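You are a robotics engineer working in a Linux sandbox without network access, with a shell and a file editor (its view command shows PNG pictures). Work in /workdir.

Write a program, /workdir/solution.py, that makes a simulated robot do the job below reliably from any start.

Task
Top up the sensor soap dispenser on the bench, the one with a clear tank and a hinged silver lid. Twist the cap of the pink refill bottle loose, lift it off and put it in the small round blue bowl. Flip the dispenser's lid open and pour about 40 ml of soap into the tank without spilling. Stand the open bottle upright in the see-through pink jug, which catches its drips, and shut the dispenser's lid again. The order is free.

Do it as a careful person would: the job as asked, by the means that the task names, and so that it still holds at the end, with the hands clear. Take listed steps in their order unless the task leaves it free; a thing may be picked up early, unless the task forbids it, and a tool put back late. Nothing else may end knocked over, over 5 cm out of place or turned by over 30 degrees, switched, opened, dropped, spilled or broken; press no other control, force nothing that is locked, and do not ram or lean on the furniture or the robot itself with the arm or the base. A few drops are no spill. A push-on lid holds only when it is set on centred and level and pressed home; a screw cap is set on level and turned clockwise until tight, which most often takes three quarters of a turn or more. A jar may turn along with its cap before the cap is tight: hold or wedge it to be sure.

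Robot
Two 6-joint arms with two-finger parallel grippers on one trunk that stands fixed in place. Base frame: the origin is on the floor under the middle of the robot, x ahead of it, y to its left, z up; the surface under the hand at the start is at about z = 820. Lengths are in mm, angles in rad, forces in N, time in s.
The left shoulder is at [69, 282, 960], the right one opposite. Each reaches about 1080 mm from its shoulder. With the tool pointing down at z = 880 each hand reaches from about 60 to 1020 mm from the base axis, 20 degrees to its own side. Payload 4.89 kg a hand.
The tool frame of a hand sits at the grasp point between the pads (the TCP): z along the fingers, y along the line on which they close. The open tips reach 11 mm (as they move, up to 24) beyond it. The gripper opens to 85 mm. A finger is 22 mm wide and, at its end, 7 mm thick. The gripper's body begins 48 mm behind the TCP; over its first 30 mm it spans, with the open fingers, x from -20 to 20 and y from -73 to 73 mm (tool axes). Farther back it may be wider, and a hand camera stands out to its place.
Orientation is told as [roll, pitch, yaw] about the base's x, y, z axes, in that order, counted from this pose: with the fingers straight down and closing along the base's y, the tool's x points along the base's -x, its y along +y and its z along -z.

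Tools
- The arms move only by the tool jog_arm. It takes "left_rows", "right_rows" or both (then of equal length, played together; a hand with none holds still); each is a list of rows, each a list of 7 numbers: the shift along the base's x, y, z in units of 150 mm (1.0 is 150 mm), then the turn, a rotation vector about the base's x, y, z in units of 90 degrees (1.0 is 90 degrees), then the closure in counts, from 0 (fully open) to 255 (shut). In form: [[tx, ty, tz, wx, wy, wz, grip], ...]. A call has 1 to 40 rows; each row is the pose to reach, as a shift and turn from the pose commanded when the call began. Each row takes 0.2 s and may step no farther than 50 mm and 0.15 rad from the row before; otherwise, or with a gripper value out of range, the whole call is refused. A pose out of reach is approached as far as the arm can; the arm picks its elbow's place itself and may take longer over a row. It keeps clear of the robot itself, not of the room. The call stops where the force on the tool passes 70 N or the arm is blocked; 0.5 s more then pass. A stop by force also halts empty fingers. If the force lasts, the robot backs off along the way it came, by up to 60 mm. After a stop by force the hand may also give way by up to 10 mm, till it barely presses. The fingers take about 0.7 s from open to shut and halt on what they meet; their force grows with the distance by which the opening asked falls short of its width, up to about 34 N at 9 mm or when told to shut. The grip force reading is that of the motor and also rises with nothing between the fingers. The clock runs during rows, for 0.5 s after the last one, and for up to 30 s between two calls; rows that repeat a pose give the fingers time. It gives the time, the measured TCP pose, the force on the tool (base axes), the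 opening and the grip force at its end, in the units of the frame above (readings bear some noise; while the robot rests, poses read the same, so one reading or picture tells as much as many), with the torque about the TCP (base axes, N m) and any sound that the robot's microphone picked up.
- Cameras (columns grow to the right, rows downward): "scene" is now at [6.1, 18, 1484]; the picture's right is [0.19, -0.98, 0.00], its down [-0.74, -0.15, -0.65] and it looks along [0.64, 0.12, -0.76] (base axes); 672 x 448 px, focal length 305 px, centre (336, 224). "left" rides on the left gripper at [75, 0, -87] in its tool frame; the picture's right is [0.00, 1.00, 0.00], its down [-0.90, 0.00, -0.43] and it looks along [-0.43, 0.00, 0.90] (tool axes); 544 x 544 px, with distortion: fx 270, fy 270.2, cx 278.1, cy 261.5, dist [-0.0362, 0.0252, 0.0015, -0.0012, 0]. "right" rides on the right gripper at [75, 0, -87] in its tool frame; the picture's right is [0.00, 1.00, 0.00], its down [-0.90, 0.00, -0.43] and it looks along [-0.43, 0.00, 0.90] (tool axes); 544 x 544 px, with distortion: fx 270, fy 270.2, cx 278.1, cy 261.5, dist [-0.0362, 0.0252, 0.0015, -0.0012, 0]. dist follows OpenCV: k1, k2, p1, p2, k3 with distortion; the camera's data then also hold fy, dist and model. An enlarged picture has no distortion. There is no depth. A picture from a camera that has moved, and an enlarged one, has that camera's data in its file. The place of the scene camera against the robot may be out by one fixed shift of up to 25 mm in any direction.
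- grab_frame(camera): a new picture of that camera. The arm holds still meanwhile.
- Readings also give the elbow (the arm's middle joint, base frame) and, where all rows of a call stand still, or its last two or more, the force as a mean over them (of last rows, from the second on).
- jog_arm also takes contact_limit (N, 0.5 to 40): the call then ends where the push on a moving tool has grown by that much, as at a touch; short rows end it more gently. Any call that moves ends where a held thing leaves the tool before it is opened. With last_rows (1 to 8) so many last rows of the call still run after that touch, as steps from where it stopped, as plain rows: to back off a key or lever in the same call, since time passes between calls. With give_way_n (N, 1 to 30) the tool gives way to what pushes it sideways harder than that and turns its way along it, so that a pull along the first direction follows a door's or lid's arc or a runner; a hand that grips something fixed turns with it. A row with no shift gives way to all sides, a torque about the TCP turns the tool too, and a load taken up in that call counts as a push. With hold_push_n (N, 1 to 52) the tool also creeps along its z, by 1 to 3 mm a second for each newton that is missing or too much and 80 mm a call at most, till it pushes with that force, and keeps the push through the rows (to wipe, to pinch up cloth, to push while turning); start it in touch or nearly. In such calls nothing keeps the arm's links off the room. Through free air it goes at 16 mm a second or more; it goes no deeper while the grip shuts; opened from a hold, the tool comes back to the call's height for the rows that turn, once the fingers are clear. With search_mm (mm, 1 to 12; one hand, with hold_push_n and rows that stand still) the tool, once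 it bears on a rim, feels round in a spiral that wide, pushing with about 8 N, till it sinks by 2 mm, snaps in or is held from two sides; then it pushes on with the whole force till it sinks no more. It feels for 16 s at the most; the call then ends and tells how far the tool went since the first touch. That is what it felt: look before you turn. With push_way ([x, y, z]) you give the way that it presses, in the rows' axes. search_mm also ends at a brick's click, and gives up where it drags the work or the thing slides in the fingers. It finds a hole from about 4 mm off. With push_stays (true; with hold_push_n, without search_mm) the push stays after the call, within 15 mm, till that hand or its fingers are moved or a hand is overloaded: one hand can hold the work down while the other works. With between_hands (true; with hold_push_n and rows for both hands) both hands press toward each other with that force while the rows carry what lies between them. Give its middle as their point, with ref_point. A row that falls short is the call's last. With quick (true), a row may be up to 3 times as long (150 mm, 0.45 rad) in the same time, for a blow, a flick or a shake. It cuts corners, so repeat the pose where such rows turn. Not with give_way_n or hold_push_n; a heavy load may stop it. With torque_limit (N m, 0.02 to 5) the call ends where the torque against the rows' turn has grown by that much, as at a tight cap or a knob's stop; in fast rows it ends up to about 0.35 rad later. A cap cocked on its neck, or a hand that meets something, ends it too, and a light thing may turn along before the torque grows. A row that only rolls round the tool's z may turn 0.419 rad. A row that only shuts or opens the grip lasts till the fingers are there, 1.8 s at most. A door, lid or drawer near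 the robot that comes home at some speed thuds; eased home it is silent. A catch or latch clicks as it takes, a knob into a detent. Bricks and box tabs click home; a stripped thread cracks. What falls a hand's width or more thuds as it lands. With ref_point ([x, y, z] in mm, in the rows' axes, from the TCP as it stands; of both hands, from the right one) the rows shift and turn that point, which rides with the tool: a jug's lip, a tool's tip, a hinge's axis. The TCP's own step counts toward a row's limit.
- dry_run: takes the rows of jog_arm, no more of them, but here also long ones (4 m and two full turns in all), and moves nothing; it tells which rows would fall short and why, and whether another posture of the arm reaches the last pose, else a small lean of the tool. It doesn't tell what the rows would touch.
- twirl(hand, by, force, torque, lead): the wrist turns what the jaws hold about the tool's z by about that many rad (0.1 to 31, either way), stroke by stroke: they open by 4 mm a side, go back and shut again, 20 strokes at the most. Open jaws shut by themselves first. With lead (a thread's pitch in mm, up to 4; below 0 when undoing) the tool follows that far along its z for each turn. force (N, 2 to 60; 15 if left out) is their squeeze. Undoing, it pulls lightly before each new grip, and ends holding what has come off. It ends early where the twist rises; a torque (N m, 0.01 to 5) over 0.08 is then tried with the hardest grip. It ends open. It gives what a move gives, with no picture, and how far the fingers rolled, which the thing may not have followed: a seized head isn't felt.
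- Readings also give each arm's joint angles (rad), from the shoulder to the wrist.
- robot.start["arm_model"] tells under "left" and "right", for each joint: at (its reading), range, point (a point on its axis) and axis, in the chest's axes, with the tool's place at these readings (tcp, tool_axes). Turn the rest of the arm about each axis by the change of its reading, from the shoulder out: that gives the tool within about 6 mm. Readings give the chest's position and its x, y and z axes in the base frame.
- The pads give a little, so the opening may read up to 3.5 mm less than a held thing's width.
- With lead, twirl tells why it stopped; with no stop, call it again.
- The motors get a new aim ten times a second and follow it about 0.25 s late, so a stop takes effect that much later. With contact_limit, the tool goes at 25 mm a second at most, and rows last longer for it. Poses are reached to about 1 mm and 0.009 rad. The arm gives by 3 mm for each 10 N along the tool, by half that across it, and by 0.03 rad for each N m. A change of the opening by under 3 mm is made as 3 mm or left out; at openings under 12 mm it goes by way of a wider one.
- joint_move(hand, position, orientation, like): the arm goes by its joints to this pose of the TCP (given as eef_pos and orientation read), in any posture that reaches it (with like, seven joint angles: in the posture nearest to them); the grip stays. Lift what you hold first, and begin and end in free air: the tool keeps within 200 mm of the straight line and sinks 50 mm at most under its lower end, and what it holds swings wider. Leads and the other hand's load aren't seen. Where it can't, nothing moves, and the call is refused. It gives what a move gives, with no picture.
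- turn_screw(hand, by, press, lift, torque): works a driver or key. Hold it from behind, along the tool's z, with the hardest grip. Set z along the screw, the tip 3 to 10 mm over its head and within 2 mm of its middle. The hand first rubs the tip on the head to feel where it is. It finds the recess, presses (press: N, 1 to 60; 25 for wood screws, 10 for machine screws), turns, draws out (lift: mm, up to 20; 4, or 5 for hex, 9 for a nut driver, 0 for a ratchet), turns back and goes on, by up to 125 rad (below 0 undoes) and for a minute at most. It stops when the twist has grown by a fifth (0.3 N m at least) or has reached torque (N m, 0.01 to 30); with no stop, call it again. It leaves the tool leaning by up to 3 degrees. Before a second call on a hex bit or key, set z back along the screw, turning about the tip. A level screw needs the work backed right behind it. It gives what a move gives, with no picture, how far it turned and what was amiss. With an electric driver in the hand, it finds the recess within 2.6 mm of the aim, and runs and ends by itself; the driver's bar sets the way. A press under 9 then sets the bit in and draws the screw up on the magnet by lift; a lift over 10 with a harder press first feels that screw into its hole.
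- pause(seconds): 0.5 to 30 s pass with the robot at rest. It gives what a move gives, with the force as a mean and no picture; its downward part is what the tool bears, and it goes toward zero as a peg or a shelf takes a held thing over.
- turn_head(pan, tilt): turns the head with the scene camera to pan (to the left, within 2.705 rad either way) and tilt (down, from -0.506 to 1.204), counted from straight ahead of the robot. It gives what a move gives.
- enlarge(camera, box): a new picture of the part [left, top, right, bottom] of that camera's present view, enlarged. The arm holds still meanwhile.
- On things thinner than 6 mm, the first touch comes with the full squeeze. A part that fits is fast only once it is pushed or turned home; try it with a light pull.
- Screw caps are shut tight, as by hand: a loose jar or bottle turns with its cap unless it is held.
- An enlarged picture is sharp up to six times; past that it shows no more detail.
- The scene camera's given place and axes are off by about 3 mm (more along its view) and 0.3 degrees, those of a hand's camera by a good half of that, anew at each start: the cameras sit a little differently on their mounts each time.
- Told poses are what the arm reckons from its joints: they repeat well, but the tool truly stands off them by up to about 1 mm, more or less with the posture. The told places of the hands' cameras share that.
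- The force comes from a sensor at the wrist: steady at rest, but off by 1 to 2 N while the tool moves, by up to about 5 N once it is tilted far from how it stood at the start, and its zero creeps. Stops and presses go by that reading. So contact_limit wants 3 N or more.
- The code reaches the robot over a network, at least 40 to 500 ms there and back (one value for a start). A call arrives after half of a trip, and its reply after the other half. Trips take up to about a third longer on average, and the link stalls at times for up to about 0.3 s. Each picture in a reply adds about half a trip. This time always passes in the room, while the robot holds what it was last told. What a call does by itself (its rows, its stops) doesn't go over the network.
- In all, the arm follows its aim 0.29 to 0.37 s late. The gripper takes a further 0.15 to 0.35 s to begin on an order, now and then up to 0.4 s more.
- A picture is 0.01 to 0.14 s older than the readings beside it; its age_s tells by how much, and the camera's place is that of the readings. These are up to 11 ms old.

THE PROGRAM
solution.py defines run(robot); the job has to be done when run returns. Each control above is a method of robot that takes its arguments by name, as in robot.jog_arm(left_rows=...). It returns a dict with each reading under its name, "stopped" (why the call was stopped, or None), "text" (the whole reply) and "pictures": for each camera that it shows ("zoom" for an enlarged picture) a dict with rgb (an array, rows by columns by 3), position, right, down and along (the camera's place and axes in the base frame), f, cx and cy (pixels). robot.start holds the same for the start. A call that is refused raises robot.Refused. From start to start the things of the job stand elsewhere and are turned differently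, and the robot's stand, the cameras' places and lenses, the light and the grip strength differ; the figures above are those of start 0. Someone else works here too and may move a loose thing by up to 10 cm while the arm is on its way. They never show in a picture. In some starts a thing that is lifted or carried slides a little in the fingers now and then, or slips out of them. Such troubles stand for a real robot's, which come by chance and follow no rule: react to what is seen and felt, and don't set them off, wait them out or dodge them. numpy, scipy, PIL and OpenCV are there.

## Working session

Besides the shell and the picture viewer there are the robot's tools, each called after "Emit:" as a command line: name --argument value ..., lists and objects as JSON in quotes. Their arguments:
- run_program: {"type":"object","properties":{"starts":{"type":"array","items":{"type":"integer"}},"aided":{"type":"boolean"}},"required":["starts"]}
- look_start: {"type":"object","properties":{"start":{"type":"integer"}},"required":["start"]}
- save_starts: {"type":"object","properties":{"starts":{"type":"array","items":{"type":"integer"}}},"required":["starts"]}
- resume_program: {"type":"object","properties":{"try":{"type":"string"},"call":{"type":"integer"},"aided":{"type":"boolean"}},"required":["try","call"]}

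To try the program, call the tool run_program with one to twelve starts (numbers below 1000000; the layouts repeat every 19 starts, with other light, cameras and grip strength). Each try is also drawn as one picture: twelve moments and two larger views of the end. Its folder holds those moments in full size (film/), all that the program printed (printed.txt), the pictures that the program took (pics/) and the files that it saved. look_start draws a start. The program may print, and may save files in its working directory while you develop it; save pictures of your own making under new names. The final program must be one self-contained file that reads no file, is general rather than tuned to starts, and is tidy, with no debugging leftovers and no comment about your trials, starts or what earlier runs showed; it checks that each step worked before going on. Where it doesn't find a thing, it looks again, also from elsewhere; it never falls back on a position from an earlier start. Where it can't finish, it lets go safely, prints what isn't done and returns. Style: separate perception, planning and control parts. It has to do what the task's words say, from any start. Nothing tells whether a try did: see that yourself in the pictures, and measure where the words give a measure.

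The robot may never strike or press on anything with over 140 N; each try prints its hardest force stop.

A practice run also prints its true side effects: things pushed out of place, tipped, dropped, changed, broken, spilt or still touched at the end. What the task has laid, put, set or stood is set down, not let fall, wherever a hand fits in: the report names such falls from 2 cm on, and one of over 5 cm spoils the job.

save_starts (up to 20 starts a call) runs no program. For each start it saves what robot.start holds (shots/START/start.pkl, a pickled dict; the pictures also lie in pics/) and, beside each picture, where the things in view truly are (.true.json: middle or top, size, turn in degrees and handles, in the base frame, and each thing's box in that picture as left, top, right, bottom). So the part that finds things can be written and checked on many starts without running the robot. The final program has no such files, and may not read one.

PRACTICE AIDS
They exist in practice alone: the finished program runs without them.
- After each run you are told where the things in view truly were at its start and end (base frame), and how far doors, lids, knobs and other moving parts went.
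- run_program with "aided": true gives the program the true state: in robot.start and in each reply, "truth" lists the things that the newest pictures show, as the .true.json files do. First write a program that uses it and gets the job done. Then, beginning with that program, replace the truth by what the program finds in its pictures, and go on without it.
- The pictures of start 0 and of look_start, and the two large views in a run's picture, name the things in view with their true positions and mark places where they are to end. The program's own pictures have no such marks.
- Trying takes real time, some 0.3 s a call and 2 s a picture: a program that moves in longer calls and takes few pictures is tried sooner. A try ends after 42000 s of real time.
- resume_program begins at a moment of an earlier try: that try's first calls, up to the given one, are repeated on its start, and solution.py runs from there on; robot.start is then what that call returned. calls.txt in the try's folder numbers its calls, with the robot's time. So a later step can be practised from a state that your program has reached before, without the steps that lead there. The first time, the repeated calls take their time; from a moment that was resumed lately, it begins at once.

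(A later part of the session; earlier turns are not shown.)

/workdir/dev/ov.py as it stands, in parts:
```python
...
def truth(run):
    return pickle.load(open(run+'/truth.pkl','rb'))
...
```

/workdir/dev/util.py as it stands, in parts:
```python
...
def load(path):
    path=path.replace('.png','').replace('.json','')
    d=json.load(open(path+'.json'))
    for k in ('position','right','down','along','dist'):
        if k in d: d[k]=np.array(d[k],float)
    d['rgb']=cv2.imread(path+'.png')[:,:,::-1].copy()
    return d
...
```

```bash
cd /workdir; sed -n 1,290p dev/p3_control.py
```

```text
# ======================================================================
# CONTROL
# ======================================================================

class Body:
    """The robot's controls, in frames and mm."""
    BRISK, GENTLE = (45.0, 0.11), (28.0, 0.07)      # longest shift and turn of a row

    def __init__(self, robot):
        self.robot, self.readings = robot, robot.start
        self.asked = dict.fromkeys(SIDE, FULL_OPENING)
        self.mount_errors = {}

    def call(self, control, **arguments):
        try:
            reply = getattr(self.robot, control)(**arguments)
        except self.robot.Refused as refusal:
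            raise Trouble(f"{control} was refused: {refusal}") from refusal
        if "left_eef_pos" in reply:
            self.readings = reply
        return reply

    def tool(self, hand):
        turned = Rotation.from_euler("xyz", self.readings[f"{hand}_orientation"]).as_matrix()
        return Frame(np.array(self.readings[f"{hand}_eef_pos"], float), turned @ POINTING_DOWN)

    def opening(self, hand):
        return self.readings[f"{hand}_opening"]

    def view(self, camera):
        picture = self.call("grab_frame", camera=camera)["pictures"][camera]
        if camera in SIDE and self.mount_errors.get(camera) is None and self.opening(camera) > FULL_OPENING - 0.6:
            self.mount_errors[camera] = mount_error(View(picture))
        return View(picture, self.mount_errors.get(camera))

    def close_view(self, camera, wide, place, radius):
        """An enlarged picture of what lies about a place in a wide view."""
        centre, half = wide.project(place)[0], radius * wide.scale(place)
        size = np.array(wide.colour.shape[1::-1])
        centre = np.clip(centre, half, size - half)
        box = [int(edge) for edge in (*(centre - half), *(centre + half))]
        picture = self.call("enlarge", camera=camera, box=box)["pictures"]["zoom"]
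        return View(picture, self.mount_errors.get(camera), wide.tint)

    def follow(self, hand, tools, **limits):
        """Plays the poses, one a row. Gives the reason if the move was stopped."""
        closure = round(255 * (1 - self.asked[hand] / FULL_OPENING))
        while tools:
            now, rows = self.tool(hand), []
            for tool in tools[:40]:
                rotation = turn_vector(tool.R @ now.R.T)
                if rows and np.linalg.norm(rotation) > 2.0:
                    break
                rows.append([*((tool.p - now.p) / 150).tolist(), *(rotation / deg(90)).tolist(), closure])
            stopped = self.call("jog_arm", **{f"{hand}_rows": rows}, **limits)["stopped"]
            if stopped:
                return stopped
            tools = tools[len(rows):]
        return None

    def glide(self, hand, route, pace=BRISK):
        legs = zip([self.tool(hand)] + route, route)
        stopped = self.follow(hand, [tool for a, b in legs for tool in between(hand, a, b, *pace, eased=True)])
        if stopped or np.linalg.norm(self.tool(hand).p - route[-1].p) > 6:
            raise Trouble(f"the {hand} hand did not get where it should: {stopped or 'it fell short'}")

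    def feel(self, hand, goal, force=4.0, step=4.0):
        """Goes slowly toward the goal. Tells whether the hand met something."""
        return bool(self.follow(hand, between(hand, self.tool(hand), goal, step, 0.05), contact_limit=force))

    def grip(self, hand, opening):
        """Asks for an opening, and gives the one that the fingers come to."""
        self.asked[hand] = opening
        self.follow(hand, [self.tool(hand)] * 3)
        return self.opening(hand)


@dataclass(frozen=True)
class Load:
    """What a hand holds: its name, its frame in the tool's, and its width between the fingers."""
    name: str
    held: Frame
    width: float


class Worker:
    """Moves the hands and their loads about the bench, and keeps track of what stands where."""
    SURE = {"bottle": 0.4, "cap": 0.25, "bowl": 0.4, "jug": 0.35, "dispenser": 0.4}
    LOOKOUTS = ((0.0, (0, 0, 0)), (0.3, (60, -130, -30)), (-0.3, (60, 130, -30)))
    MOVED_AT_MOST = 130.0

    def __init__(self, robot):
        self.body, self.room = Body(robot), Room({})
        self.loads = dict.fromkeys(SIDE)
        self.capped = True

    def holds(self, hand, name):
        return self.loads[hand] is not None and self.loads[hand].name == name

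    def load_frame(self, hand):
        return self.body.tool(hand) * self.loads[hand].held

    def shape(self, hand):
        balls = hand_balls(self.body.opening(hand))
        return np.vstack([balls, carried(BOTTLE_BALLS, self.loads[hand].held)]) if self.holds(hand, "bottle") else balls

    def bench(self):
        """The room without what is in the hands."""
        return self.room.without(*(load.name for load in self.loads.values() if load))

    def room_for(self, hand):
        other = "left" if hand == "right" else "right"
        return replace(self.bench(), other_arm=swept(other, [self.body.tool(other)], self.shape(other))[0])

    def note(self, name, frame):
        self.room = self.room.with_thing(name, frame)

    # --- moving

    def travel(self, hand, goal):
        self.carry(hand, plan_route(self.room_for(hand), hand, self.body.tool(hand), goal, self.shape(hand)))

    def carry(self, hand, route):
        try:
            self.body.glide(hand, route, Body.GENTLE if self.loads[hand] else Body.BRISK)
        finally:
            self.check_load(hand)

    def withdraw(self, hand, distance):
        self.carry(hand, [backed_off(self.body.tool(hand), distance)])

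    def check_load(self, hand):
        load = self.loads[hand]
        if load and self.body.opening(hand) < load.width - 8:
            self.let_go(hand, max(TOP_OPENING, load.width + 20))
            raise Trouble(f"the {load.name} slipped out of the {hand} hand")

    def let_go(self, hand, opening):
        """Opens the hand; what it held is from now on expected on the bench below."""
        self.note(self.loads[hand].name, Frame.upright(*self.load_frame(hand).p[:2]))
        self.loads[hand] = None
        self.body.grip(hand, opening)

    def lower(self, hand, floor, too_early):
        """Feels the load's way down to where it should touch. Backs off if it touches elsewhere."""
        above = self.body.tool(hand)
        met = self.body.feel(hand, raised(floor, -14), 3.0, 3.0)
        self.check_load(hand)
        if not met or self.body.tool(hand).p[2] > floor.p[2] + too_early:
            self.carry(hand, [above])
            raise Trouble(f"the {self.loads[hand].name} did not come down where it should")

    @contextmanager
    def reaching(self, hand, distance):
        """If what is done in here fails, the hand opens as it was and backs off."""
        opening = self.body.asked[hand]
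        try:
            yield
        except Trouble:
            self.body.grip(hand, opening)
            self.withdraw(hand, distance)
            raise

    def take(self, hand, tool, load, slack=3.5):
        """The open hand goes to the pose and shuts on a thing. Gives the load as it is gripped."""
        self.body.glide(hand, [backed_off(tool, APPROACH[hand])])
        with self.reaching(hand, APPROACH[hand] + 40):
            if self.body.feel(hand, tool, 4.5):
                raise Trouble(f"the {hand} hand met something on its way to the {load.name}")
            width = self.body.grip(hand, 0.0)
            if abs(width - load.width) > slack:
                raise Trouble(f"the {hand} hand has no grip on the {load.name}")
        return replace(load, width=width)

    # --- looking

    def model(self, name):
        is_open = {"dispenser": self.room.lid > LID_AJAR, "bottle": not self.capped}.get(name)
        return MODELS[f"open {name}" if is_open else name]

    def survey(self, names, lookout=0, ruled_out=()):
        """Looks over the whole bench with the head and the free hands."""
        pan, shift = self.LOOKOUTS[lookout % len(self.LOOKOUTS)]
        free = [hand for hand in SIDE if not self.loads[hand]]
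        for hand in free:
            self.travel(hand, parked(hand, shift))
        self.body.call("turn_head", pan=pan, tilt=0.9)
        views = [self.body.view(camera) for camera in ["scene"] + free]
        for name in names:
            found = candidates(views, self.model(name), (280, 800), (-700, 700), 5.0, 3 + len(ruled_out))
            self.note(name, next(frame for _, frame in found
                                 if all(np.linalg.norm(frame.p - place) > 17 for place in ruled_out)))

    def find(self, name, hand, vantage):
        """Looks at a thing from vantage(its frame), and again from there if it stands elsewhere.
        Gives its frame and the last view."""
        misses, ruled_out = 0, []
        for _ in range(7):
            expected = self.room.things[name]
            with suppress(NoRoom):
                self.travel(hand, vantage(expected))
                view = self.body.view(hand)
                score, frame = pinpoint(view, self.model(name), expected, self.MOVED_AT_MOST)
                if score > self.SURE[name]:
                    self.note(name, frame)
                    if np.linalg.norm(frame.p - expected.p) < 20 and abs(wrap(frame.yaw - expected.yaw)) < deg(15):
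                        return frame, view
                    continue
            ruled_out = ruled_out[-1:] + [expected.p]
            self.survey([name], misses, ruled_out)
            misses += 1
        raise Trouble(f"the {name} is not to be found")

    def top_grip_at(self, name, height, leans=(0.0,), rise=0.0):
        """A function that gives the left hand's pose at a height over a thing's frame."""
        return lambda frame: plan_from_above(self.room_for("left").without(name), "left", frame.at(UP * height),
                                             self.shape("left"), leans, rise)


class Job(Worker):
    """The steps of the job. Each one checks its result and raises Trouble if it has none."""
    TRIES = 4

    def __init__(self, robot):
        super().__init__(robot)
        self.label, self.poured = None, 0.0
        self.tank_open = self.cap_laid = self.bottle_stood = False
        self.failures = Counter()

    # --- the lid

    def look_at_lid(self):
        """Gives whether the soap shows in the tank's mouth."""
        self.body.asked["right"] = FULL_OPENING
        dispenser, view = self.find("dispenser", "right", lambda _: lid_vantage(self.room_for("right")))
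        return soap_in_sight(view, dispenser) > 0.1

    def open_lid(self):
        self.look_at_lid()
        self.body.asked["right"] = TAB_OPENING
        for path, angle in zip(plan_opening(self.room_for("right")), (LID_AJAR, LID_OPEN)):
            self.body.glide("right", [backed_off(path[0], TAB_APPROACH)])
            with self.reaching("right", TAB_APPROACH):
                if self.body.feel("right", path[0]):
                    raise Trouble("the fingers met something short of the lid's tab")
                if abs(self.body.grip("right", TAB_PINCH) - TAB_WIDTH) > 3:
                    raise Trouble("the fingers missed the lid's tab")
                self.room = replace(self.room, lid=angle)
                if self.body.follow("right", path) or self.body.opening("right") < TAB_WIDTH - 3:
                    raise Trouble("the lid did not follow the fingers")
            self.body.grip("right", TAB_OPENING)
            self.withdraw("right", TAB_APPROACH)
        if not self.look_at_lid():
            raise Trouble("the lid is not open")
        self.tank_open = True
        self.travel("right", parked("right"))

    def shut_lid(self):
        self.look_at_lid()
        path = plan_shutting(self.room_for("right"))
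        self.body.asked["right"] = 0.0
        self.body.glide("right", [raised(path[0], 70), path[0]])
        self.tank_open = False
        met = self.body.follow("right", path) or self.body.feel("right", raised(path[-1], -22), 8.0, 0.8)
        height = self.body.tool("right").p[2] - FINGERTIP - BENCH
        self.withdraw("right", 40)
        if not met or abs(height - LID_H) > 4:
            raise Trouble("the lid did not go down")
        self.room = replace(self.room, lid=0.0)
        if self.look_at_lid():
            self.room = replace(self.room, lid=LID_OPEN)
            raise Trouble("the lid is not shut")
        self.travel("right", parked("right"))

    # --- the bottle from hand to hand

    def bottle_top(self):
        """The outline of the bottle's top, the height to carry it by, and its width there."""
        return (cap_outline, CAP_GRIP_H, 2 * CAP_R) if self.capped else (mouth_outline, NECK_GRIP_H, 2 * NECK_R)

    def in_jug(self, bottle):
        return np.linalg.norm(bottle.p[:2] - self.room.things["jug"].p[:2]) < JUG_R

    def fetch_bottle(self):
        _, height, width = self.bottle_top()
        self.body.grip("left", TOP_OPENING)
        grip = self.top_grip_at("bottle", height, np.radians([0, 15, 30, 40]), HOVER)
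        bottle, _ = self.find("bottle", "left", lambda frame: raised(grip(frame), HOVER))
```

```bash
cd /workdir; sed -n 290,560p dev/p3_control.py; cat dev/dbg.py
```

```text
        bottle, _ = self.find("bottle", "left", lambda frame: raised(grip(frame), HOVER))
        tool = grip(bottle)
        self.loads["left"] = self.take("left", tool, Load("bottle", tool.inverse() * bottle, width))
        self.carry("left", [raised(tool, JUG_H + 25 if self.in_jug(bottle) else 45)])

    def pass_to_right(self):
        left_grip = self.loads["left"].held.inverse()
        azimuth = math.atan2(left_grip.R[1, 1], left_grip.R[0, 1]) - deg(90)
        left_grip = Frame.upright(0, 0, 0, TOP_AZIMUTH - azimuth) * left_grip
        bottle = plan_handover(self.bench(), left_grip)
        self.travel("left", bottle * left_grip)
        self.body.asked["right"] = FULL_OPENING
        self.travel("right", backed_off(bottle * BODY_GRIP, BODY_APPROACH))
        seen, score = hanging_bottle(self.body.view("right"), body_outline, bottle)
        self.check_load("left")
        if score < 0.4:
            raise Trouble("the bottle does not hang where it should")
        tool = (seen if has_slid(bottle, seen) else bottle) * BODY_GRIP
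        self.loads = {"right": self.take("right", tool, Load("bottle", BODY_GRIP.inverse(), 2 * BOTTLE_R)), "left": None}
        self.body.grip("left", TOP_OPENING)
        self.label = Label(self.body.view("right"), self.load_frame("right"))
        self.withdraw("left", 60)

    def follow_slide(self):
        """Notes where the bottle now sits in the right hand. Tells whether it has slid."""
        view = self.body.view("right")
        self.check_load("right")
        known = self.load_frame("right")
        seen, score = self.label.locate(view, known)
        if score < 0.45:
            self.label = Label(view, known)
        elif has_slid(known, seen):
            self.loads["right"] = replace(self.loads["right"], held=self.body.tool("right").inverse() * seen)
            return True
        return False

    def look_at_top(self):
        """The left hand hovers over the bottle that the right one holds. Gives the bottle's frame."""
        if self.follow_slide():
            bottle = self.load_frame("right")
            self.carry("right", [Frame.upright(*bottle.p, bottle.yaw) * self.loads["right"].held.inverse()])
        self.body.asked["left"] = TOP_OPENING
        self.travel("left", self.load_frame("right") * top_grip(UP * (CAP_GRIP_H + 75), TOP_AZIMUTH))
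        view = self.body.view("left")
        self.check_load("right")
        self.capped = self.capped and cap_on_bottle(view, self.load_frame("right"))
        bottle, score = fit_outline(view, self.bottle_top()[0], self.load_frame("right"), (8, 8, 0, 0, 0, 0), 9.0)
        if score < 0.5:
            raise Trouble("the bottle's top is not where it should be")
        return bottle

    def pass_to_left(self):
        self.travel("left", parked("left"))
        bottle = plan_handover(self.bench(), top_grip(UP * NECK_GRIP_H, TOP_AZIMUTH))
        self.travel("right", bottle * self.loads["right"].held.inverse())
        bottle = self.look_at_top()
        _, height, width = self.bottle_top()
        grip = top_grip(UP * height, TOP_AZIMUTH)
        self.loads = {"left": self.take("left", bottle * grip, Load("bottle", grip.inverse(), width)), "right": None}
        self.body.grip("right", FULL_OPENING)
        self.withdraw("right", BODY_APPROACH)
        self.travel("right", parked("right"))
        self.check_load("left")

    def stand_bottle_in_jug(self):
        vantage = self.top_grip_at("jug", JUG_H + NECK_GRIP_H + 35)
        jug, view = self.find("jug", "left", vantage)
        seen, score = hanging_bottle(view, open_bottle_outline, self.load_frame("left"))
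        if score > 0.45 and has_slid(self.load_frame("left"), seen):
            self.loads["left"] = replace(self.loads["left"], held=self.body.tool("left").inverse() * seen)
        standing = Frame.upright(*jug.p[:2], BENCH + JUG_FLOOR_H, self.load_frame("left").yaw)
        floor = standing * self.loads["left"].held.inverse()
        self.carry("left", [raised(floor, JUG_H + 20)])
        self.lower("left", floor, 22)
        self.let_go("left", TOP_OPENING)
        self.body.glide("left", [raised(self.body.tool("left"), 110)])

    def check_bottle_in_jug(self):
        """Looks down on the open bottle. Takes it up again unless it stands upright in the jug."""
        self.body.asked["left"] = TOP_OPENING
        bottle, view = self.find("bottle", "left", self.top_grip_at("bottle", NECK_GRIP_H + 110))
        score, jug = pinpoint(view, MODELS["jug"], self.room.things["jug"], self.MOVED_AT_MOST)
        if score > self.SURE["jug"]:
            self.note("jug", jug)
        if np.linalg.norm(bottle.p - self.room.things["jug"].p) > JUG_FOOT_R - BOTTLE_R:
            return self.fetch_bottle()
        self.bottle_stood = True
        return self.travel("left", parked("left"))

    # --- the cap

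    def undo_cap(self):
        bottle = self.look_at_top()
        if not self.capped:
            return
        grip = top_grip(UP * TWIST_GRIP_H, TOP_AZIMUTH)
        with self.reaching("left", 30):
            cap = self.take("left", bottle * grip, Load("cap", grip.inverse() * Frame.upright(0, 0, CAP_FOOT_H), 2 * CAP_R))
            reply = self.body.call("twirl", hand="left", by=-12, force=30, torque=2, lead=-3)
            if "come off" not in (reply["stopped"] or ""):
                raise Trouble("the cap does not come off")
        self.loads["left"] = cap
        self.withdraw("left", 70)
        self.capped = False

    def make_way(self):
        """The right hand takes the bottle out of the left one's way."""
        waiting = WAITING * self.loads["right"].held.inverse()
        try:
            route = plan_route(self.room_for("right"), "right", self.body.tool("right"), waiting, self.shape("right"), 15.0)
        except NoRoom:
            self.travel("left", parked("left"))
            return self.travel("right", waiting)
        return self.carry("right", route)

    def lay_cap_in_bowl(self):
        if self.loads["right"]:
            self.make_way()
        vantage = self.top_grip_at("bowl", 170)
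        bowl, _ = self.find("bowl", "left", vantage)
        floor = raised(vantage(bowl), BOWL_FLOOR_H + TWIST_GRIP_H - CAP_FOOT_H - 170)
        self.carry("left", [raised(floor, 50)])
        self.lower("left", floor, 15)
        self.let_go("left", self.loads["left"].width + 5.3)
        self.body.glide("left", [raised(floor, 45), raised(floor, 150)])

    def check_cap_in_bowl(self):
        """Looks into the bowl. Takes the cap up from the bench unless it lies in there."""
        if self.loads["right"]:
            self.make_way()
        bowl, view = self.find("bowl", "left", self.top_grip_at("bowl", 170))
        self.cap_laid = cap_in_bowl(view, bowl)
        if self.cap_laid:
            return
        self.body.grip("left", TOP_OPENING)
        cap, _ = self.find("cap", "left", self.top_grip_at("cap", 170))
        tool = self.top_grip_at("cap", TWIST_GRIP_H - CAP_FOOT_H, rise=HOVER)(cap)
        self.travel("left", raised(tool, HOVER))
        self.loads["left"] = self.take("left", tool, Load("cap", tool.inverse() * cap, 28.0), 10.0)
        self.withdraw("left", 70)

    # --- pouring

    def pour(self):
        def vantage(_):
            pour = plan_pour(self.bench(), self.loads["right"].held)
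            tools = [pour.tool(tilt) for tilt in pour.tilts]
            tools += [raised(tools[0], HOVER), self.body.tool("right")]
            return plan_gauge_view(replace(self.bench(), other_arm=swept("right", tools, self.shape("right"))[0]))

        def tank_view():
            return self.body.close_view("left", wide, dispenser.at(UP * 80), 85)

        self.make_way()
        self.follow_slide()
        self.body.asked["left"] = FULL_OPENING
        dispenser, wide = self.find("dispenser", "left", vantage)
        gauge = Gauge(tank_view(), dispenser)
        pour = plan_pour(self.bench(), self.loads["right"].held)
        self.travel("right", raised(pour.tool(CARRY_TILT), HOVER))
        try:
            self.give_doses(pour, gauge, tank_view)
        finally:
            if self.loads["right"]:
                self.stop_pouring(pour)

    def give_doses(self, pour, gauge, tank_view):
        """Tips the bottle for a moment at a time, and reads the gauge while it rests."""
        tilt, earlier, dose, way_down = FIRST_TILT, self.poured, 0.0, [CARRY_TILT]
        while True:
            slid, view = self.follow_slide(), tank_view()
            added, score = gauge.read(view)
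            if not gauge.tank_in_place(view) or score < 0.45:
                self.poured += dose
                raise Trouble("the soap's level is out of sight")
            dose, self.poured = earlier + added - self.poured, earlier + added
            if self.poured >= ENOUGH_ML:
                return
            if slid or way_down:
                pour = plan_pour(self.bench(), self.loads["right"].held, [pour.azimuth])
                self.carry("right", [pour.tool(t) for t in way_down + [tilt - REST]])
                way_down = []
                continue
            if dose < 2:
                tilt += deg(2.5 if added < 2 else 1)
            if tilt > STEEPEST_TILT:
                raise Trouble("no more soap comes out")
            if self.body.follow("right", pour.dose(tilt, 2 if self.poured < DOSE_ML - 15 else 1)):
                self.check_load("right")
                raise Trouble("the bottle was stopped as it tipped")

    def stop_pouring(self, pour):
        """Tips the bottle back with its lip over the tank, and takes it away."""
        pour = plan_pour(self.bench(), self.loads["right"].held, [pour.azimuth])
        tilt = self.load_frame("right").tilt
        if tilt > (CARRY_TILT + FIRST_TILT - REST) / 2:
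            self.body.follow("right", [pour.tool(t) for t in np.linspace(tilt, CARRY_TILT, 20)[1:]])
        self.carry("right", [raised(pour.tool(CARRY_TILT), HOVER)])
        self.make_way()

    # --- the whole job

    def set_down(self):
        """Sets what can't be brought to its place down on the bench."""
        hand = "left" if self.loads["left"] else "right"
        floor = plan_set_down(self.room_for(hand), hand, self.loads[hand].held, self.shape(hand))
        self.travel(hand, raised(floor, 60))
        self.lower(hand, floor, 60)
        self.let_go(hand, FULL_OPENING)
        self.withdraw(hand, BODY_APPROACH)
        self.travel(hand, parked(hand))

    def next_step(self):
        """The first step that the state of things calls for and that hasn't failed too often."""
        def possible(*steps):
            return all(self.failures[step] < self.TRIES for step in steps)

        left, right = self.loads["left"], self.loads["right"]
        pouring = self.poured < ENOUGH_ML and possible(self.open_lid, self.fetch_bottle, self.pass_to_right, self.undo_cap,
                                                       self.pour, self.shut_lid)
        calls = ((self.holds("left", "cap"), self.lay_cap_in_bowl),
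                 (self.holds("left", "cap"), self.set_down),
                 (not (self.capped or self.cap_laid or left) and possible(self.lay_cap_in_bowl), self.check_cap_in_bowl),
                 (pouring and not self.tank_open, self.shut_lid if self.room.lid else self.open_lid),
                 (pouring and not right, self.pass_to_right if left else self.fetch_bottle),
                 (pouring, self.undo_cap if self.capped else self.pour),
                 (right, self.pass_to_left),
                 (left and not self.capped, self.stand_bottle_in_jug),
                 (left or right, self.set_down),
                 (not (self.capped or self.bottle_stood or left or right) and possible(self.stand_bottle_in_jug),
                  self.check_bottle_in_jug),
                 (self.room.lid and not right, self.shut_lid))
        return next((step for called, step in calls if called and possible(step)), None)

    def work(self):
        self.survey(["dispenser", "bottle", "bowl", "jug"])
        for _ in range(60):
            step = self.next_step()
            if step is None:
                return
            try:
                step()
            except Trouble as trouble:
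                print(f"{step.__name__}: {trouble}")
                self.failures[step] += 1

    def left_undone(self):
        results = ((self.cap_laid, "the cap is not in the bowl"),
                   (self.poured >= ENOUGH_ML, f"only {self.poured:.0f} ml of soap are poured"),
                   (self.bottle_stood, "the bottle does not stand in the jug"),
                   (not self.room.lid, "the lid is not shut"))
        return [lack for done, lack in results if not done]


def run(robot):
    job = Job(robot)
    try:
        job.work()
    except Trouble as trouble:
        print(f"survey: {trouble}")
    undone = job.left_undone()
    print("Not done: " + "; ".join(undone) + "." if undone else f"Done: about {job.poured:.0f} ml of soap poured.")

# ---- development log (not part of the final program)
import pickle as _pk, functools as _ft
_L = open('log.txt', 'w'); _T = {}; _B = [None]; _N = [0]
def _log(*a): print(f"[{_N[0]} t{_B[0].readings['time_s']:.0f}]" if _B[0] else '', *a, file=_L, flush=True)
def _r(v, n=1): return np.round(np.asarray(v, float), n).tolist()
_NAMES = {'soap refill bottle': 'bottle', 'soap refill bottle cap': 'cap', 'soap bowl': 'bowl', 'sensor soap dispenser': 'disp', 'sensor soap dispenser lid': 'lid', 'sensor soap dispenser switch': 'switch'}
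_TRUTH = {}
_call = Body.call
def _call2(self, control, **kw):
    _B[0] = self
    rep = _call(self, control, **kw); _N[0] += 1
    if rep.get('stopped'): _log('STOP', control, rep['stopped'][:110])
    for line in rep.get('text', '').split('\n'):
        if any(w in line for w in ('sound', 'thud', 'click', 'heard')): _log('SOUND', line[:150])
    if rep.get('truth') and rep.get('pictures'):
        _TRUTH[_N[0]] = (rep['truth'], {h: (self.tool(h).p, self.tool(h).R, self.opening(h)) for h in SIDE}); _pk.dump(_TRUTH, open('truth.pkl', 'wb'))
        for t in rep['truth']:
            n = _NAMES.get(t['name'], 'jug' if t['name'] == 'pink mug' else None); t = dict(t); t.setdefault('centre', t.get('top'))
            if n:
                old = _T.get(n); _T[n] = t
                if old and n in ('bowl', 'jug', 'disp') and np.linalg.norm(np.subtract(old['centre'], t['centre'])[:2]) > 3: _log('MOVED', n, old['centre'], t['centre'])
    return rep
Body.call = _call2
def _true(name):
    if name == 'dispenser' and all(k in _T for k in ('lid', 'disp')):
        piv, d = np.array(_T['lid']['pivot'][:2]), np.array(_T['disp']['centre'][:2]); u = unit(d - piv)
        return piv + 40 * u, math.atan2(u[1], u[0])
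    if name == 'jug' and name in _T: return np.array(_T[name].get('top', _T[name]['centre'])[:2]), 0
    if name in _T: return np.array(_T[name]['centre'][:2]), 0
def _err(name, f):
    t = _true(name)
    return '' if t is None else f'err {_r(f.p[:2] - t[0])}' + (f' yaw {math.degrees(wrap(f.yaw - t[1])):.1f}' if name == 'dispenser' else '')
_pin = pinpoint
def pinpoint(view, model, near, radius):
    s, f = _pin(view, model, near, radius); key = [k for k, m in MODELS.items() if m is model][0]
    _log('pinpoint', key, f'score {s:.2f}', _r(f.p[:2]), _err(key.replace('open ', ''), f)); return s, f
_cand = candidates
def candidates(views, model, xr, yr, step, count=3):
    c = _cand(views, model, xr, yr, step, count)
    if step > 4:
        key = [k for k, m in MODELS.items() if m is model][0]; _log('survey', key, f'{c[0][0]:.2f}/{c[1][0]:.2f}', _r(c[0][1].p[:2]), _err(key.replace('open ', ''), c[0][1]))
    return c
def _wrapf(name, fmt):
    f = globals()[name]
    def g(*a, **k):
        r = f(*a, **k); _log(name, fmt(r)); return r
    globals()[name] = g
_wrapf('soap_in_sight', lambda r: f"{r:.2f} true {_T.get('lid', {}).get('now')}")
_wrapf('cap_in_bowl', str); _wrapf('cap_on_bottle', str)
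_wrapf('mount_error', lambda r: r and _r(r.p))
_wrapf('plan_handover', lambda r: f'{_r(r.p, 0)} {math.degrees(r.yaw):.0f}')
_fit = fit_outline
def fit_outline(view, outline, frame, *a):
    f, s = _fit(view, outline, frame, *a)
    if __import__('sys')._getframe(1).f_code.co_name != 'pinpoint': _log('fit', outline.__name__, f'{s:.2f}', _r(frame.local(f.p)), _r(np.degrees(turn_vector(frame.R.T @ f.R))), _inhand())
    return f, s
def _inhand():
    return f" inhand {_r((_B[0].tool('right') * BODY_GRIP.inverse()).local(_T['bottle']['centre']))} {_T['bottle'].get('tilt')}" if 'bottle' in _T else ''
def _wrapm(cls, name, fmt=None):
    f = getattr(cls, name)
    def g(self, *a, **k):
        if fmt is None: _log('==', name)
        try: r = f(self, *a, **k)
        except Trouble as e: _log('TROUBLE in', name, e); raise
        if fmt: _log(name, fmt(self, r, *a))
        return r
    g.__name__ = name; setattr(cls, name, g)
for _n in ('open_lid', 'fetch_bottle', 'pass_to_right', 'undo_cap', 'lay_cap_in_bowl', 'pour', 'pass_to_left', 'stand_bottle_in_jug', 'shut_lid', 'check_cap_in_bowl', 'check_bottle_in_jug', 'set_down'):
    if hasattr(Job, _n): _wrapm(Job, _n)
_J = [None]
_init = Job.__init__
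def _init2(self, robot): _init(self, robot); _J[0] = self
Job.__init__ = _init2
_wrapm(Gauge, 'read', lambda s, r, v: f"{r[0]:.1f} {r[1]:.2f} tilt {math.degrees(_J[0].load_frame('right').tilt) if _J[0].loads['right'] else 0:.0f}")
def _cmp(f):
    if 'bottle' not in _T: return ''
    return f" true-est {_r(f.local(_T['bottle']['centre']) - UP * 74)} tilt {math.degrees(f.tilt):.1f}/{_T['bottle'].get('tilt')}"
_loc = Label.locate
def _loc2(self, view, known):
    f, s = _loc(self, view, known); rel = known.inverse() * f
    big = has_slid(known, f) or s < 0.6
    _log('SLIDE' if big else 'label', f'{s:.2f}', _r(rel.at(UP * 40) - UP * 40), f'{math.degrees(turn_vector(rel.R)[1]):.1f}', _cmp(f)); return f, s
Label.locate = _loc2
_hang = hanging_bottle
def hanging_bottle(view, outline, known):
    f, s = _hang(view, outline, known); rel = known.inverse() * f
    _log('hang', f'{s:.2f}', _r(rel.at(UP * 74) - UP * 74), _r(np.degrees(turn_vector(rel.R))), _cmp(f)); return f, s
_wrapm(Body, 'grip', lambda s, r, h, o: f"{h} {o:.0f} -> {r} F {s.readings[h + '_contact_force']}")
_wrapm(Body, 'feel', lambda s, r, h, g, *a: f"{h} met {r} at {_r(s.tool(h).p)} short {np.linalg.norm(s.tool(h).p - g.p):.1f}")
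```

```bash
cd /workdir; cat runs/020_start36/log.txt | cut -c1-170; cat runs/020_start36/printed.txt | tail -30; ls runs/020_start36 runs/020_start36/pics
```

```text
[5 t5] fit gripper_outline 0.73 [-0.4, 0.3, -2.8] [-0.0, -0.0, -0.0]  inhand [319.0, 294.1, -117.7] 0
[5 t5] mount_error [0.4, -0.3, 2.8]
[6 t5] fit gripper_outline 0.73 [1.3, -0.4, -1.6] [0.0, 0.0, 0.0]  inhand [319.0, 294.1, -117.7] 0
[6 t5] mount_error [-1.3, 0.4, 1.6]
[6 t5] survey dispenser 1.00/0.68 [455.0, -240.0] err [-0.7, -5.9] yaw -2.1
[6 t5] survey bottle 1.10/0.55 [390.0, -45.0] err [8.0, -8.0]
[6 t5] survey bowl 1.50/0.27 [380.0, 160.0] err [10.0, -6.0]
[6 t5] survey jug 1.04/0.40 [490.0, 505.0] err [14.0, 1.0]
[6 t5] == open_lid
[8 t12] pinpoint dispenser score 0.72 [456.3, -234.2] err [0.6, -0.1] yaw -0.9
[8 t12] soap_in_sight 0.00 true -0.0
[10 t17] feel right met False at [444.0, -288.3, 995.6] short 0.1
[11 t19] grip right 13 -> 20.0 F [0.4, -1.1, 0.8]
[13 t25] grip right 33 -> 33.3 F [0.1, -0.2, 0.3]
[16 t32] feel right met False at [445.9, -278.3, 1038.2] short 0.5
[17 t34] grip right 13 -> 20.0 F [-0.5, 0.2, 1.6]
[19 t42] grip right 33 -> 33.3 F [0.3, -0.4, 1.6]
[22 t46] pinpoint open dispenser score 0.77 [457.2, -232.3] err [0.5, 0.6] yaw 0.7
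[22 t46] soap_in_sight 0.37 true 96.6
[23 t51] == fetch_bottle
[24 t52] grip left 58 -> 58.5 F [-0.3, 0.0, 0.3]
[26 t56] pinpoint bottle score 0.36 [382.4, -38.1] err [0.4, -1.1]
[32 t62] survey bottle 1.11/0.57 [385.0, -45.0] err [3.0, -8.0]
[34 t67] pinpoint bottle score 0.00 [382.4, -38.4] err [0.4, -1.4]
[40 t74] survey bottle 0.60/0.40 [400.0, -55.0] err [18.0, -18.0]
[42 t78] pinpoint bottle score 0.28 [382.5, -37.9] err [0.5, -0.9]
[48 t86] survey bottle 1.16/0.23 [385.0, -45.0] err [3.0, -8.0]
[50 t92] pinpoint bottle score 0.57 [382.4, -37.8] err [0.4, -0.8]
[52 t96] feel left met False at [382.4, -37.6, 975.1] short 0.5
[53 t98] grip left 0 -> 33.5 F [0.0, -0.4, 0.8]
[54 t99] == pass_to_right
[54 t99] plan_handover [560.0, 150.0, 885.0] 25
[57 t107] fit body_outline 0.78 [-0.1, 0.3, -0.3] [-0.1, -0.0, 0.0]  inhand [100.4, 0.3, 28.2] 0
[57 t107] hang 0.78 [-0.1, 1.5, 1.2] [0.9, -0.0, -0.0]  true-est [0.5, -0.6, -0.2] tilt 0.9/0
[59 t112] feel right met False at [559.6, 149.8, 946.9] short 0.5
[60 t114] grip right 0 -> 55.6 F [-2.9, 2.5, 3.5]
[61 t115] grip left 58 -> 58.5 F [0.2, -0.2, 0.3]
[63 t117] == undo_cap
[64 t117] label 0.71 [-0.0, -0.0, -0.3] 0.4  true-est [0.1, -0.3, 1.2] tilt 0.6/0
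[66 t119] cap_on_bottle False
[66 t119] fit mouth_outline 0.37 [-2.5, 1.7, 0.0] [0.0, 0.0, 0.0]  inhand [0.3, -0.2, 74.9] 0
[66 t119] TROUBLE in undo_cap the bottle's top is not where it should be
[66 t119] == check_cap_in_bowl
[70 t134] pinpoint bowl score 0.97 [370.2, 165.9] err [0.2, -0.1]
[70 t134] cap_in_bowl False
[71 t136] grip left 58 -> 58.5 F [0.0, -0.2, 0.2]
undo_cap: the bottle's top is not where it should be
Traceback (most recent call last):
  File "solution.py", line 1468, in run
    job.work()
    ~~~~~~~~^^
  File "solution.py", line 1452, in work
    step()
    ~~~~^^
  File "solution.py", line 1536, in g
    try: r = f(self, *a, **k)
             ~^^^^^^^^^^^^^^^
  File "solution.py", line 1346, in check_cap_in_bowl
    cap, _ = self.find("cap", "left", self.top_grip_at("cap", 170))
             ~~~~~~~~~^^^^^^^^^^^^^^^^^^^^^^^^^^^^^^^^^^^^^^^^^^^^^
  File "solution.py", line 1122, in find
    expected = self.room.things[name]
               ~~~~~~~~~~~~~~~~^^^^^^
KeyError: 'cap'
runs/020_start36:
calls.txt
film
film.png
log.txt
pics
printed.txt
solution.py
truth.pkl

runs/020_start36/pics:
000_left.json
000_left.png
000_right.json
000_right.png
000_scene.json
000_scene.png
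005_scene.json
005_scene.png
006_left.json
006_left.png
007_right.json
007_right.png
010_right.json
010_right.png
029_right.json
029_right.png
035_left.json
035_left.png
040_scene.json
040_scene.png
041_left.json
041_left.png
042_right.json
042_right.png
044_left.json
044_left.png
049_scene.json
049_scene.png
050_left.json
050_left.png
051_right.json
051_right.png
053_left.json
053_left.png
058_scene.json
058_scene.png
059_left.json
059_left.png
060_right.json
060_right.png
063_left.json
063_left.png
072_right.json
072_right.png
078_right.json
078_right.png
080_right.json
080_right.png
082_left.json
082_left.png
087_left.json
087_left.png
```

```bash
cd /workdir; cat dev/mont.py; cat dev/lib.py; cat dev/ov.py; python3 - <<'E'
from PIL import Image
import numpy as np
ims=[Image.open(f'runs/020_start36/pics/{n}.png').convert('RGB') for n in ('035_left','044_left','082_left','087_left')]
W=Image.new('RGB',(1088,1088))
for k,i in enumerate(ims): W.paste(i,((k%2)*544,(k//2)*544))
W.save('v/a.png')
E
```

```text
import sys,cv2,numpy as np
def mont(files,out,cols=3,h=448):
    ims=[]
    for f in files:
        im=cv2.imread(f) if isinstance(f,str) else f
        s=h/im.shape[0]; im=cv2.resize(im,None,fx=s,fy=s,interpolation=cv2.INTER_AREA if s<1 else cv2.INTER_CUBIC)
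        if isinstance(f,str): cv2.putText(im,f.split('/')[-1][:-4],(5,16),0,0.5,(0,255,0),1)
        ims.append(im)
    rows=[np.hstack(ims[i:i+cols]) for i in range(0,len(ims),cols)]
    W=max(r.shape[1] for r in rows)
    cv2.imwrite(out,np.vstack([np.pad(r,((0,0),(0,W-r.shape[1]),(0,0))) for r in rows]))
if __name__=='__main__':
    mont(sys.argv[4:],sys.argv[1],int(sys.argv[2]),int(sys.argv[3]))
import sys,time; sys.path.insert(0,'/workdir/dev')
exec(''.join(open(f'/workdir/dev/{n}.py').read() for n in ('p0_head','p1_perception','p2_planning')))
from lib import *
from util import load
import pickle,glob,re
def overlay(pic,items,centre,radius,size=700):
    v=View(pic); rgb=pic['rgb']
    if pic.get('dist') is not None:
        rgb=cv2.undistort(rgb,np.array([[v.focal[0],0,v.centre[0]],[0,v.focal[1],v.centre[1]],[0,0,1]]),np.array(pic['dist'],float))
    c=v.project(np.array(centre,float))[0]; h=radius*v.scale(np.array(centre,float)); s=size/(2*h)
    M=np.array([[s,0,size/2-s*c[0]],[0,s,size/2-s*c[1]]]); im=cv2.warpAffine(rgb[:,:,::-1].copy(),M,(size,size),flags=cv2.INTER_CUBIC)
    im=np.clip(im*(190/np.percentile(im,90)),0,255).astype(np.uint8)
    import lib
    for outline,f,col in items:
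        _,px,_,_,seen=lib._drawn(v,outline,f.p[None],f.R[None])
        for q in px[seen]: cv2.circle(im,tuple(np.round((M@[*q,1])*8).astype(int).tolist()),10,col,-1,cv2.LINE_AA,3)
    return im
def truth(run):
    return pickle.load(open(run+'/truth.pkl','rb'))
G,RED,BL=(0,255,0),(0,0,255),(255,0,0)
```

View /workdir/v/a.png

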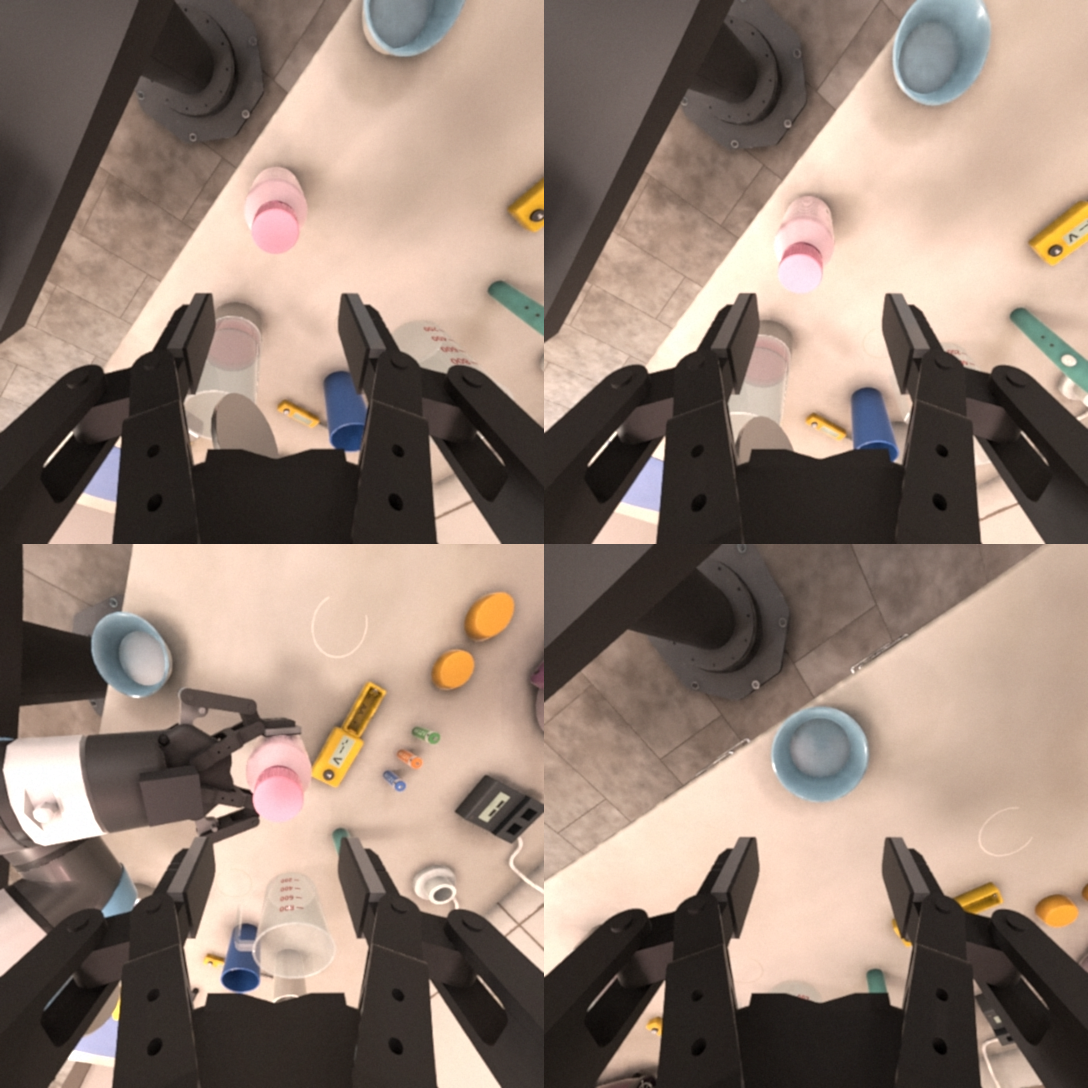

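```bash
cd /workdir; cat dev/util.py | head -40; head -30 runs/020_start36/calls.txt | cut -c1-150; python3 - <<'E'
import pickle
T=pickle.load(open('runs/020_start36/truth.pkl','rb'))
print(list(T))
k=list(T)[5]
for t in T[k][0]:
    if any(w in t['name'] for w in ('soap','mug')): print(t)
E
ls runs; ls shots | head -80 | tr '\n' ' '
```

```text
import json,cv2,numpy as np,sys
sys.path.insert(0,'/workdir/dev')
from base0 import project
from mont import mont
def load(path):
    path=path.replace('.png','').replace('.json','')
    d=json.load(open(path+'.json'))
    for k in ('position','right','down','along','dist'):
        if k in d: d[k]=np.array(d[k],float)
    d['rgb']=cv2.imread(path+'.png')[:,:,::-1].copy()
    return d
def plane(pic,o,a,b,ra,rb,s=6,grid=10):
    A,B=np.meshgrid(np.arange(ra[0],ra[1],1/s),np.arange(rb[1],rb[0],-1/s))
    P=np.array(o)+A[...,None]*np.array(a)+B[...,None]*np.array(b)
    u=project(pic,P).astype(np.float32)
    im=cv2.remap(pic['rgb'][:,:,::-1].copy(),u[...,0],u[...,1],cv2.INTER_CUBIC)
    im=np.clip(im*1.4,0,255).astype(np.uint8)
    if grid:
        for x in range(int(np.ceil(ra[0]/grid))*grid,int(ra[1]),grid):
            X=int((x-ra[0])*s); cv2.putText(im,str(x),(X-8,12),0,0.35,(0,255,0),1)
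            for y in range(int(np.ceil(rb[0]/grid))*grid,int(rb[1]),grid):
                cv2.circle(im,(X,int((rb[1]-y)*s)),1,(0,255,0),-1)
        for y in range(int(np.ceil(rb[0]/grid))*grid,int(rb[1]),grid):
            cv2.putText(im,str(y),(0,int((rb[1]-y)*s)+4),0,0.35,(0,255,255),1)
    return im
1 2.7 s jog_arm
2 3.8 s jog_arm
3 5.0 s turn_head
4 5.2 s grab_frame
5 5.4 s grab_frame
6 5.7 s grab_frame
7 12.3 s jog_arm
8 12.4 s grab_frame
9 14.9 s jog_arm
10 17.0 s jog_arm
11 19.4 s jog_arm
12 23.1 s jog_arm
13 24.8 s jog_arm
14 26.0 s jog_arm
15 29.9 s jog_arm
16 32.0 s jog_arm
17 34.0 s jog_arm
18 40.1 s jog_arm
19 42.0 s jog_arm
20 43.2 s jog_arm
21 45.5 s jog_arm
22 45.6 s grab_frame
23 50.6 s jog_arm
24 52.3 s jog_arm
25 56.1 s jog_arm
26 56.2 s grab_frame
27 60.2 s jog_arm
28 61.3 s jog_arm
29 62.4 s turn_head
30 62.6 s grab_frame
[4, 5, 6, 8, 22, 26, 30, 31, 32, 34, 38, 39, 40, 42, 46, 47, 48, 50, 57, 62, 64, 66, 70]
{'name': 'soap refill bottle', 'centre': [382.0, -37.0, 894.0], 'size': [56.0, 56.0, 148.0], 'yaw': 7.0, 'tilt': 0, 'foot_top_z': [820.0, 968.0]}
{'name': 'soap bowl', 'centre': [370.0, 166.0, 840.0], 'size': [84.0, 82.0, 41.0], 'yaw': -20.0, 'tilt': 0, 'foot_top_z': [820.0, 861.0]}
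{'name': 'sensor soap dispenser lid', 'centre': [467.0, -186.0, 1013.0], 'handles': [[469.0, -181.0, 1059.0]], 'moves': 'turns', 'axis': [-0.97, 0.22, 0.0], 'pivot': [466.0, -194.0, 972.0], 'now': 96.6, 'shut_open': [0.0, 100.0]}
{'name': 'sensor soap dispenser', 'centre': [449.0, -265.0, 895.0], 'size': [80.0, 146.0, 150.0], 'yaw': -13.0, 'tilt': 0, 'foot_top_z': [820.0, 970.0]}
{'name': 'pink mug', 'top': [476.0, 504.0, 824.0], 'size': [72.0, 72.0], 'yaw': 149.0}
{'name': 'soap refill bottle cap', 'centre': [382.0, -37.0, 961.0], 'size': [34.0, 34.0, 20.0], 'yaw': 7.0, 'tilt': 0, 'foot_top_z': [951.0, 971.0]}
{'name': 'sensor soap dispenser switch', 'centre': [439.0, -311.0, 973.0], 'handles': [[440.0, -306.0, 978.0]], 'moves': 'turns', 'axis': [-0.97, 0.22, 0.0], 'pivot': [439.0, -311.0, 971.0], 'now': -0.0, 'shut_open': [0.0, 24.0]}
002_start0
003_start0
004_start0
005_start0
006_start0
007_start0
008_start0
009_start0
010_start0
011_start0
012_start1
013_start1
014_start1
014_start4
014_start6
015_start1
015_start2
015_start3
015_start4
016_start2
016_start5
016_start7
016_start8
017_start10
017_start11
017_start12
017_start13
017_start14
017_start9
018_start9
019_start14
019_start9
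020_start19
020_start20
020_start22
020_start23
020_start24
020_start25
020_start28
020_start29
020_start34
020_start35
020_start36
020_start37
0 1 10 11 12 13 14 15 16 17 18 2 3 4 5 6 7 8 9 
```

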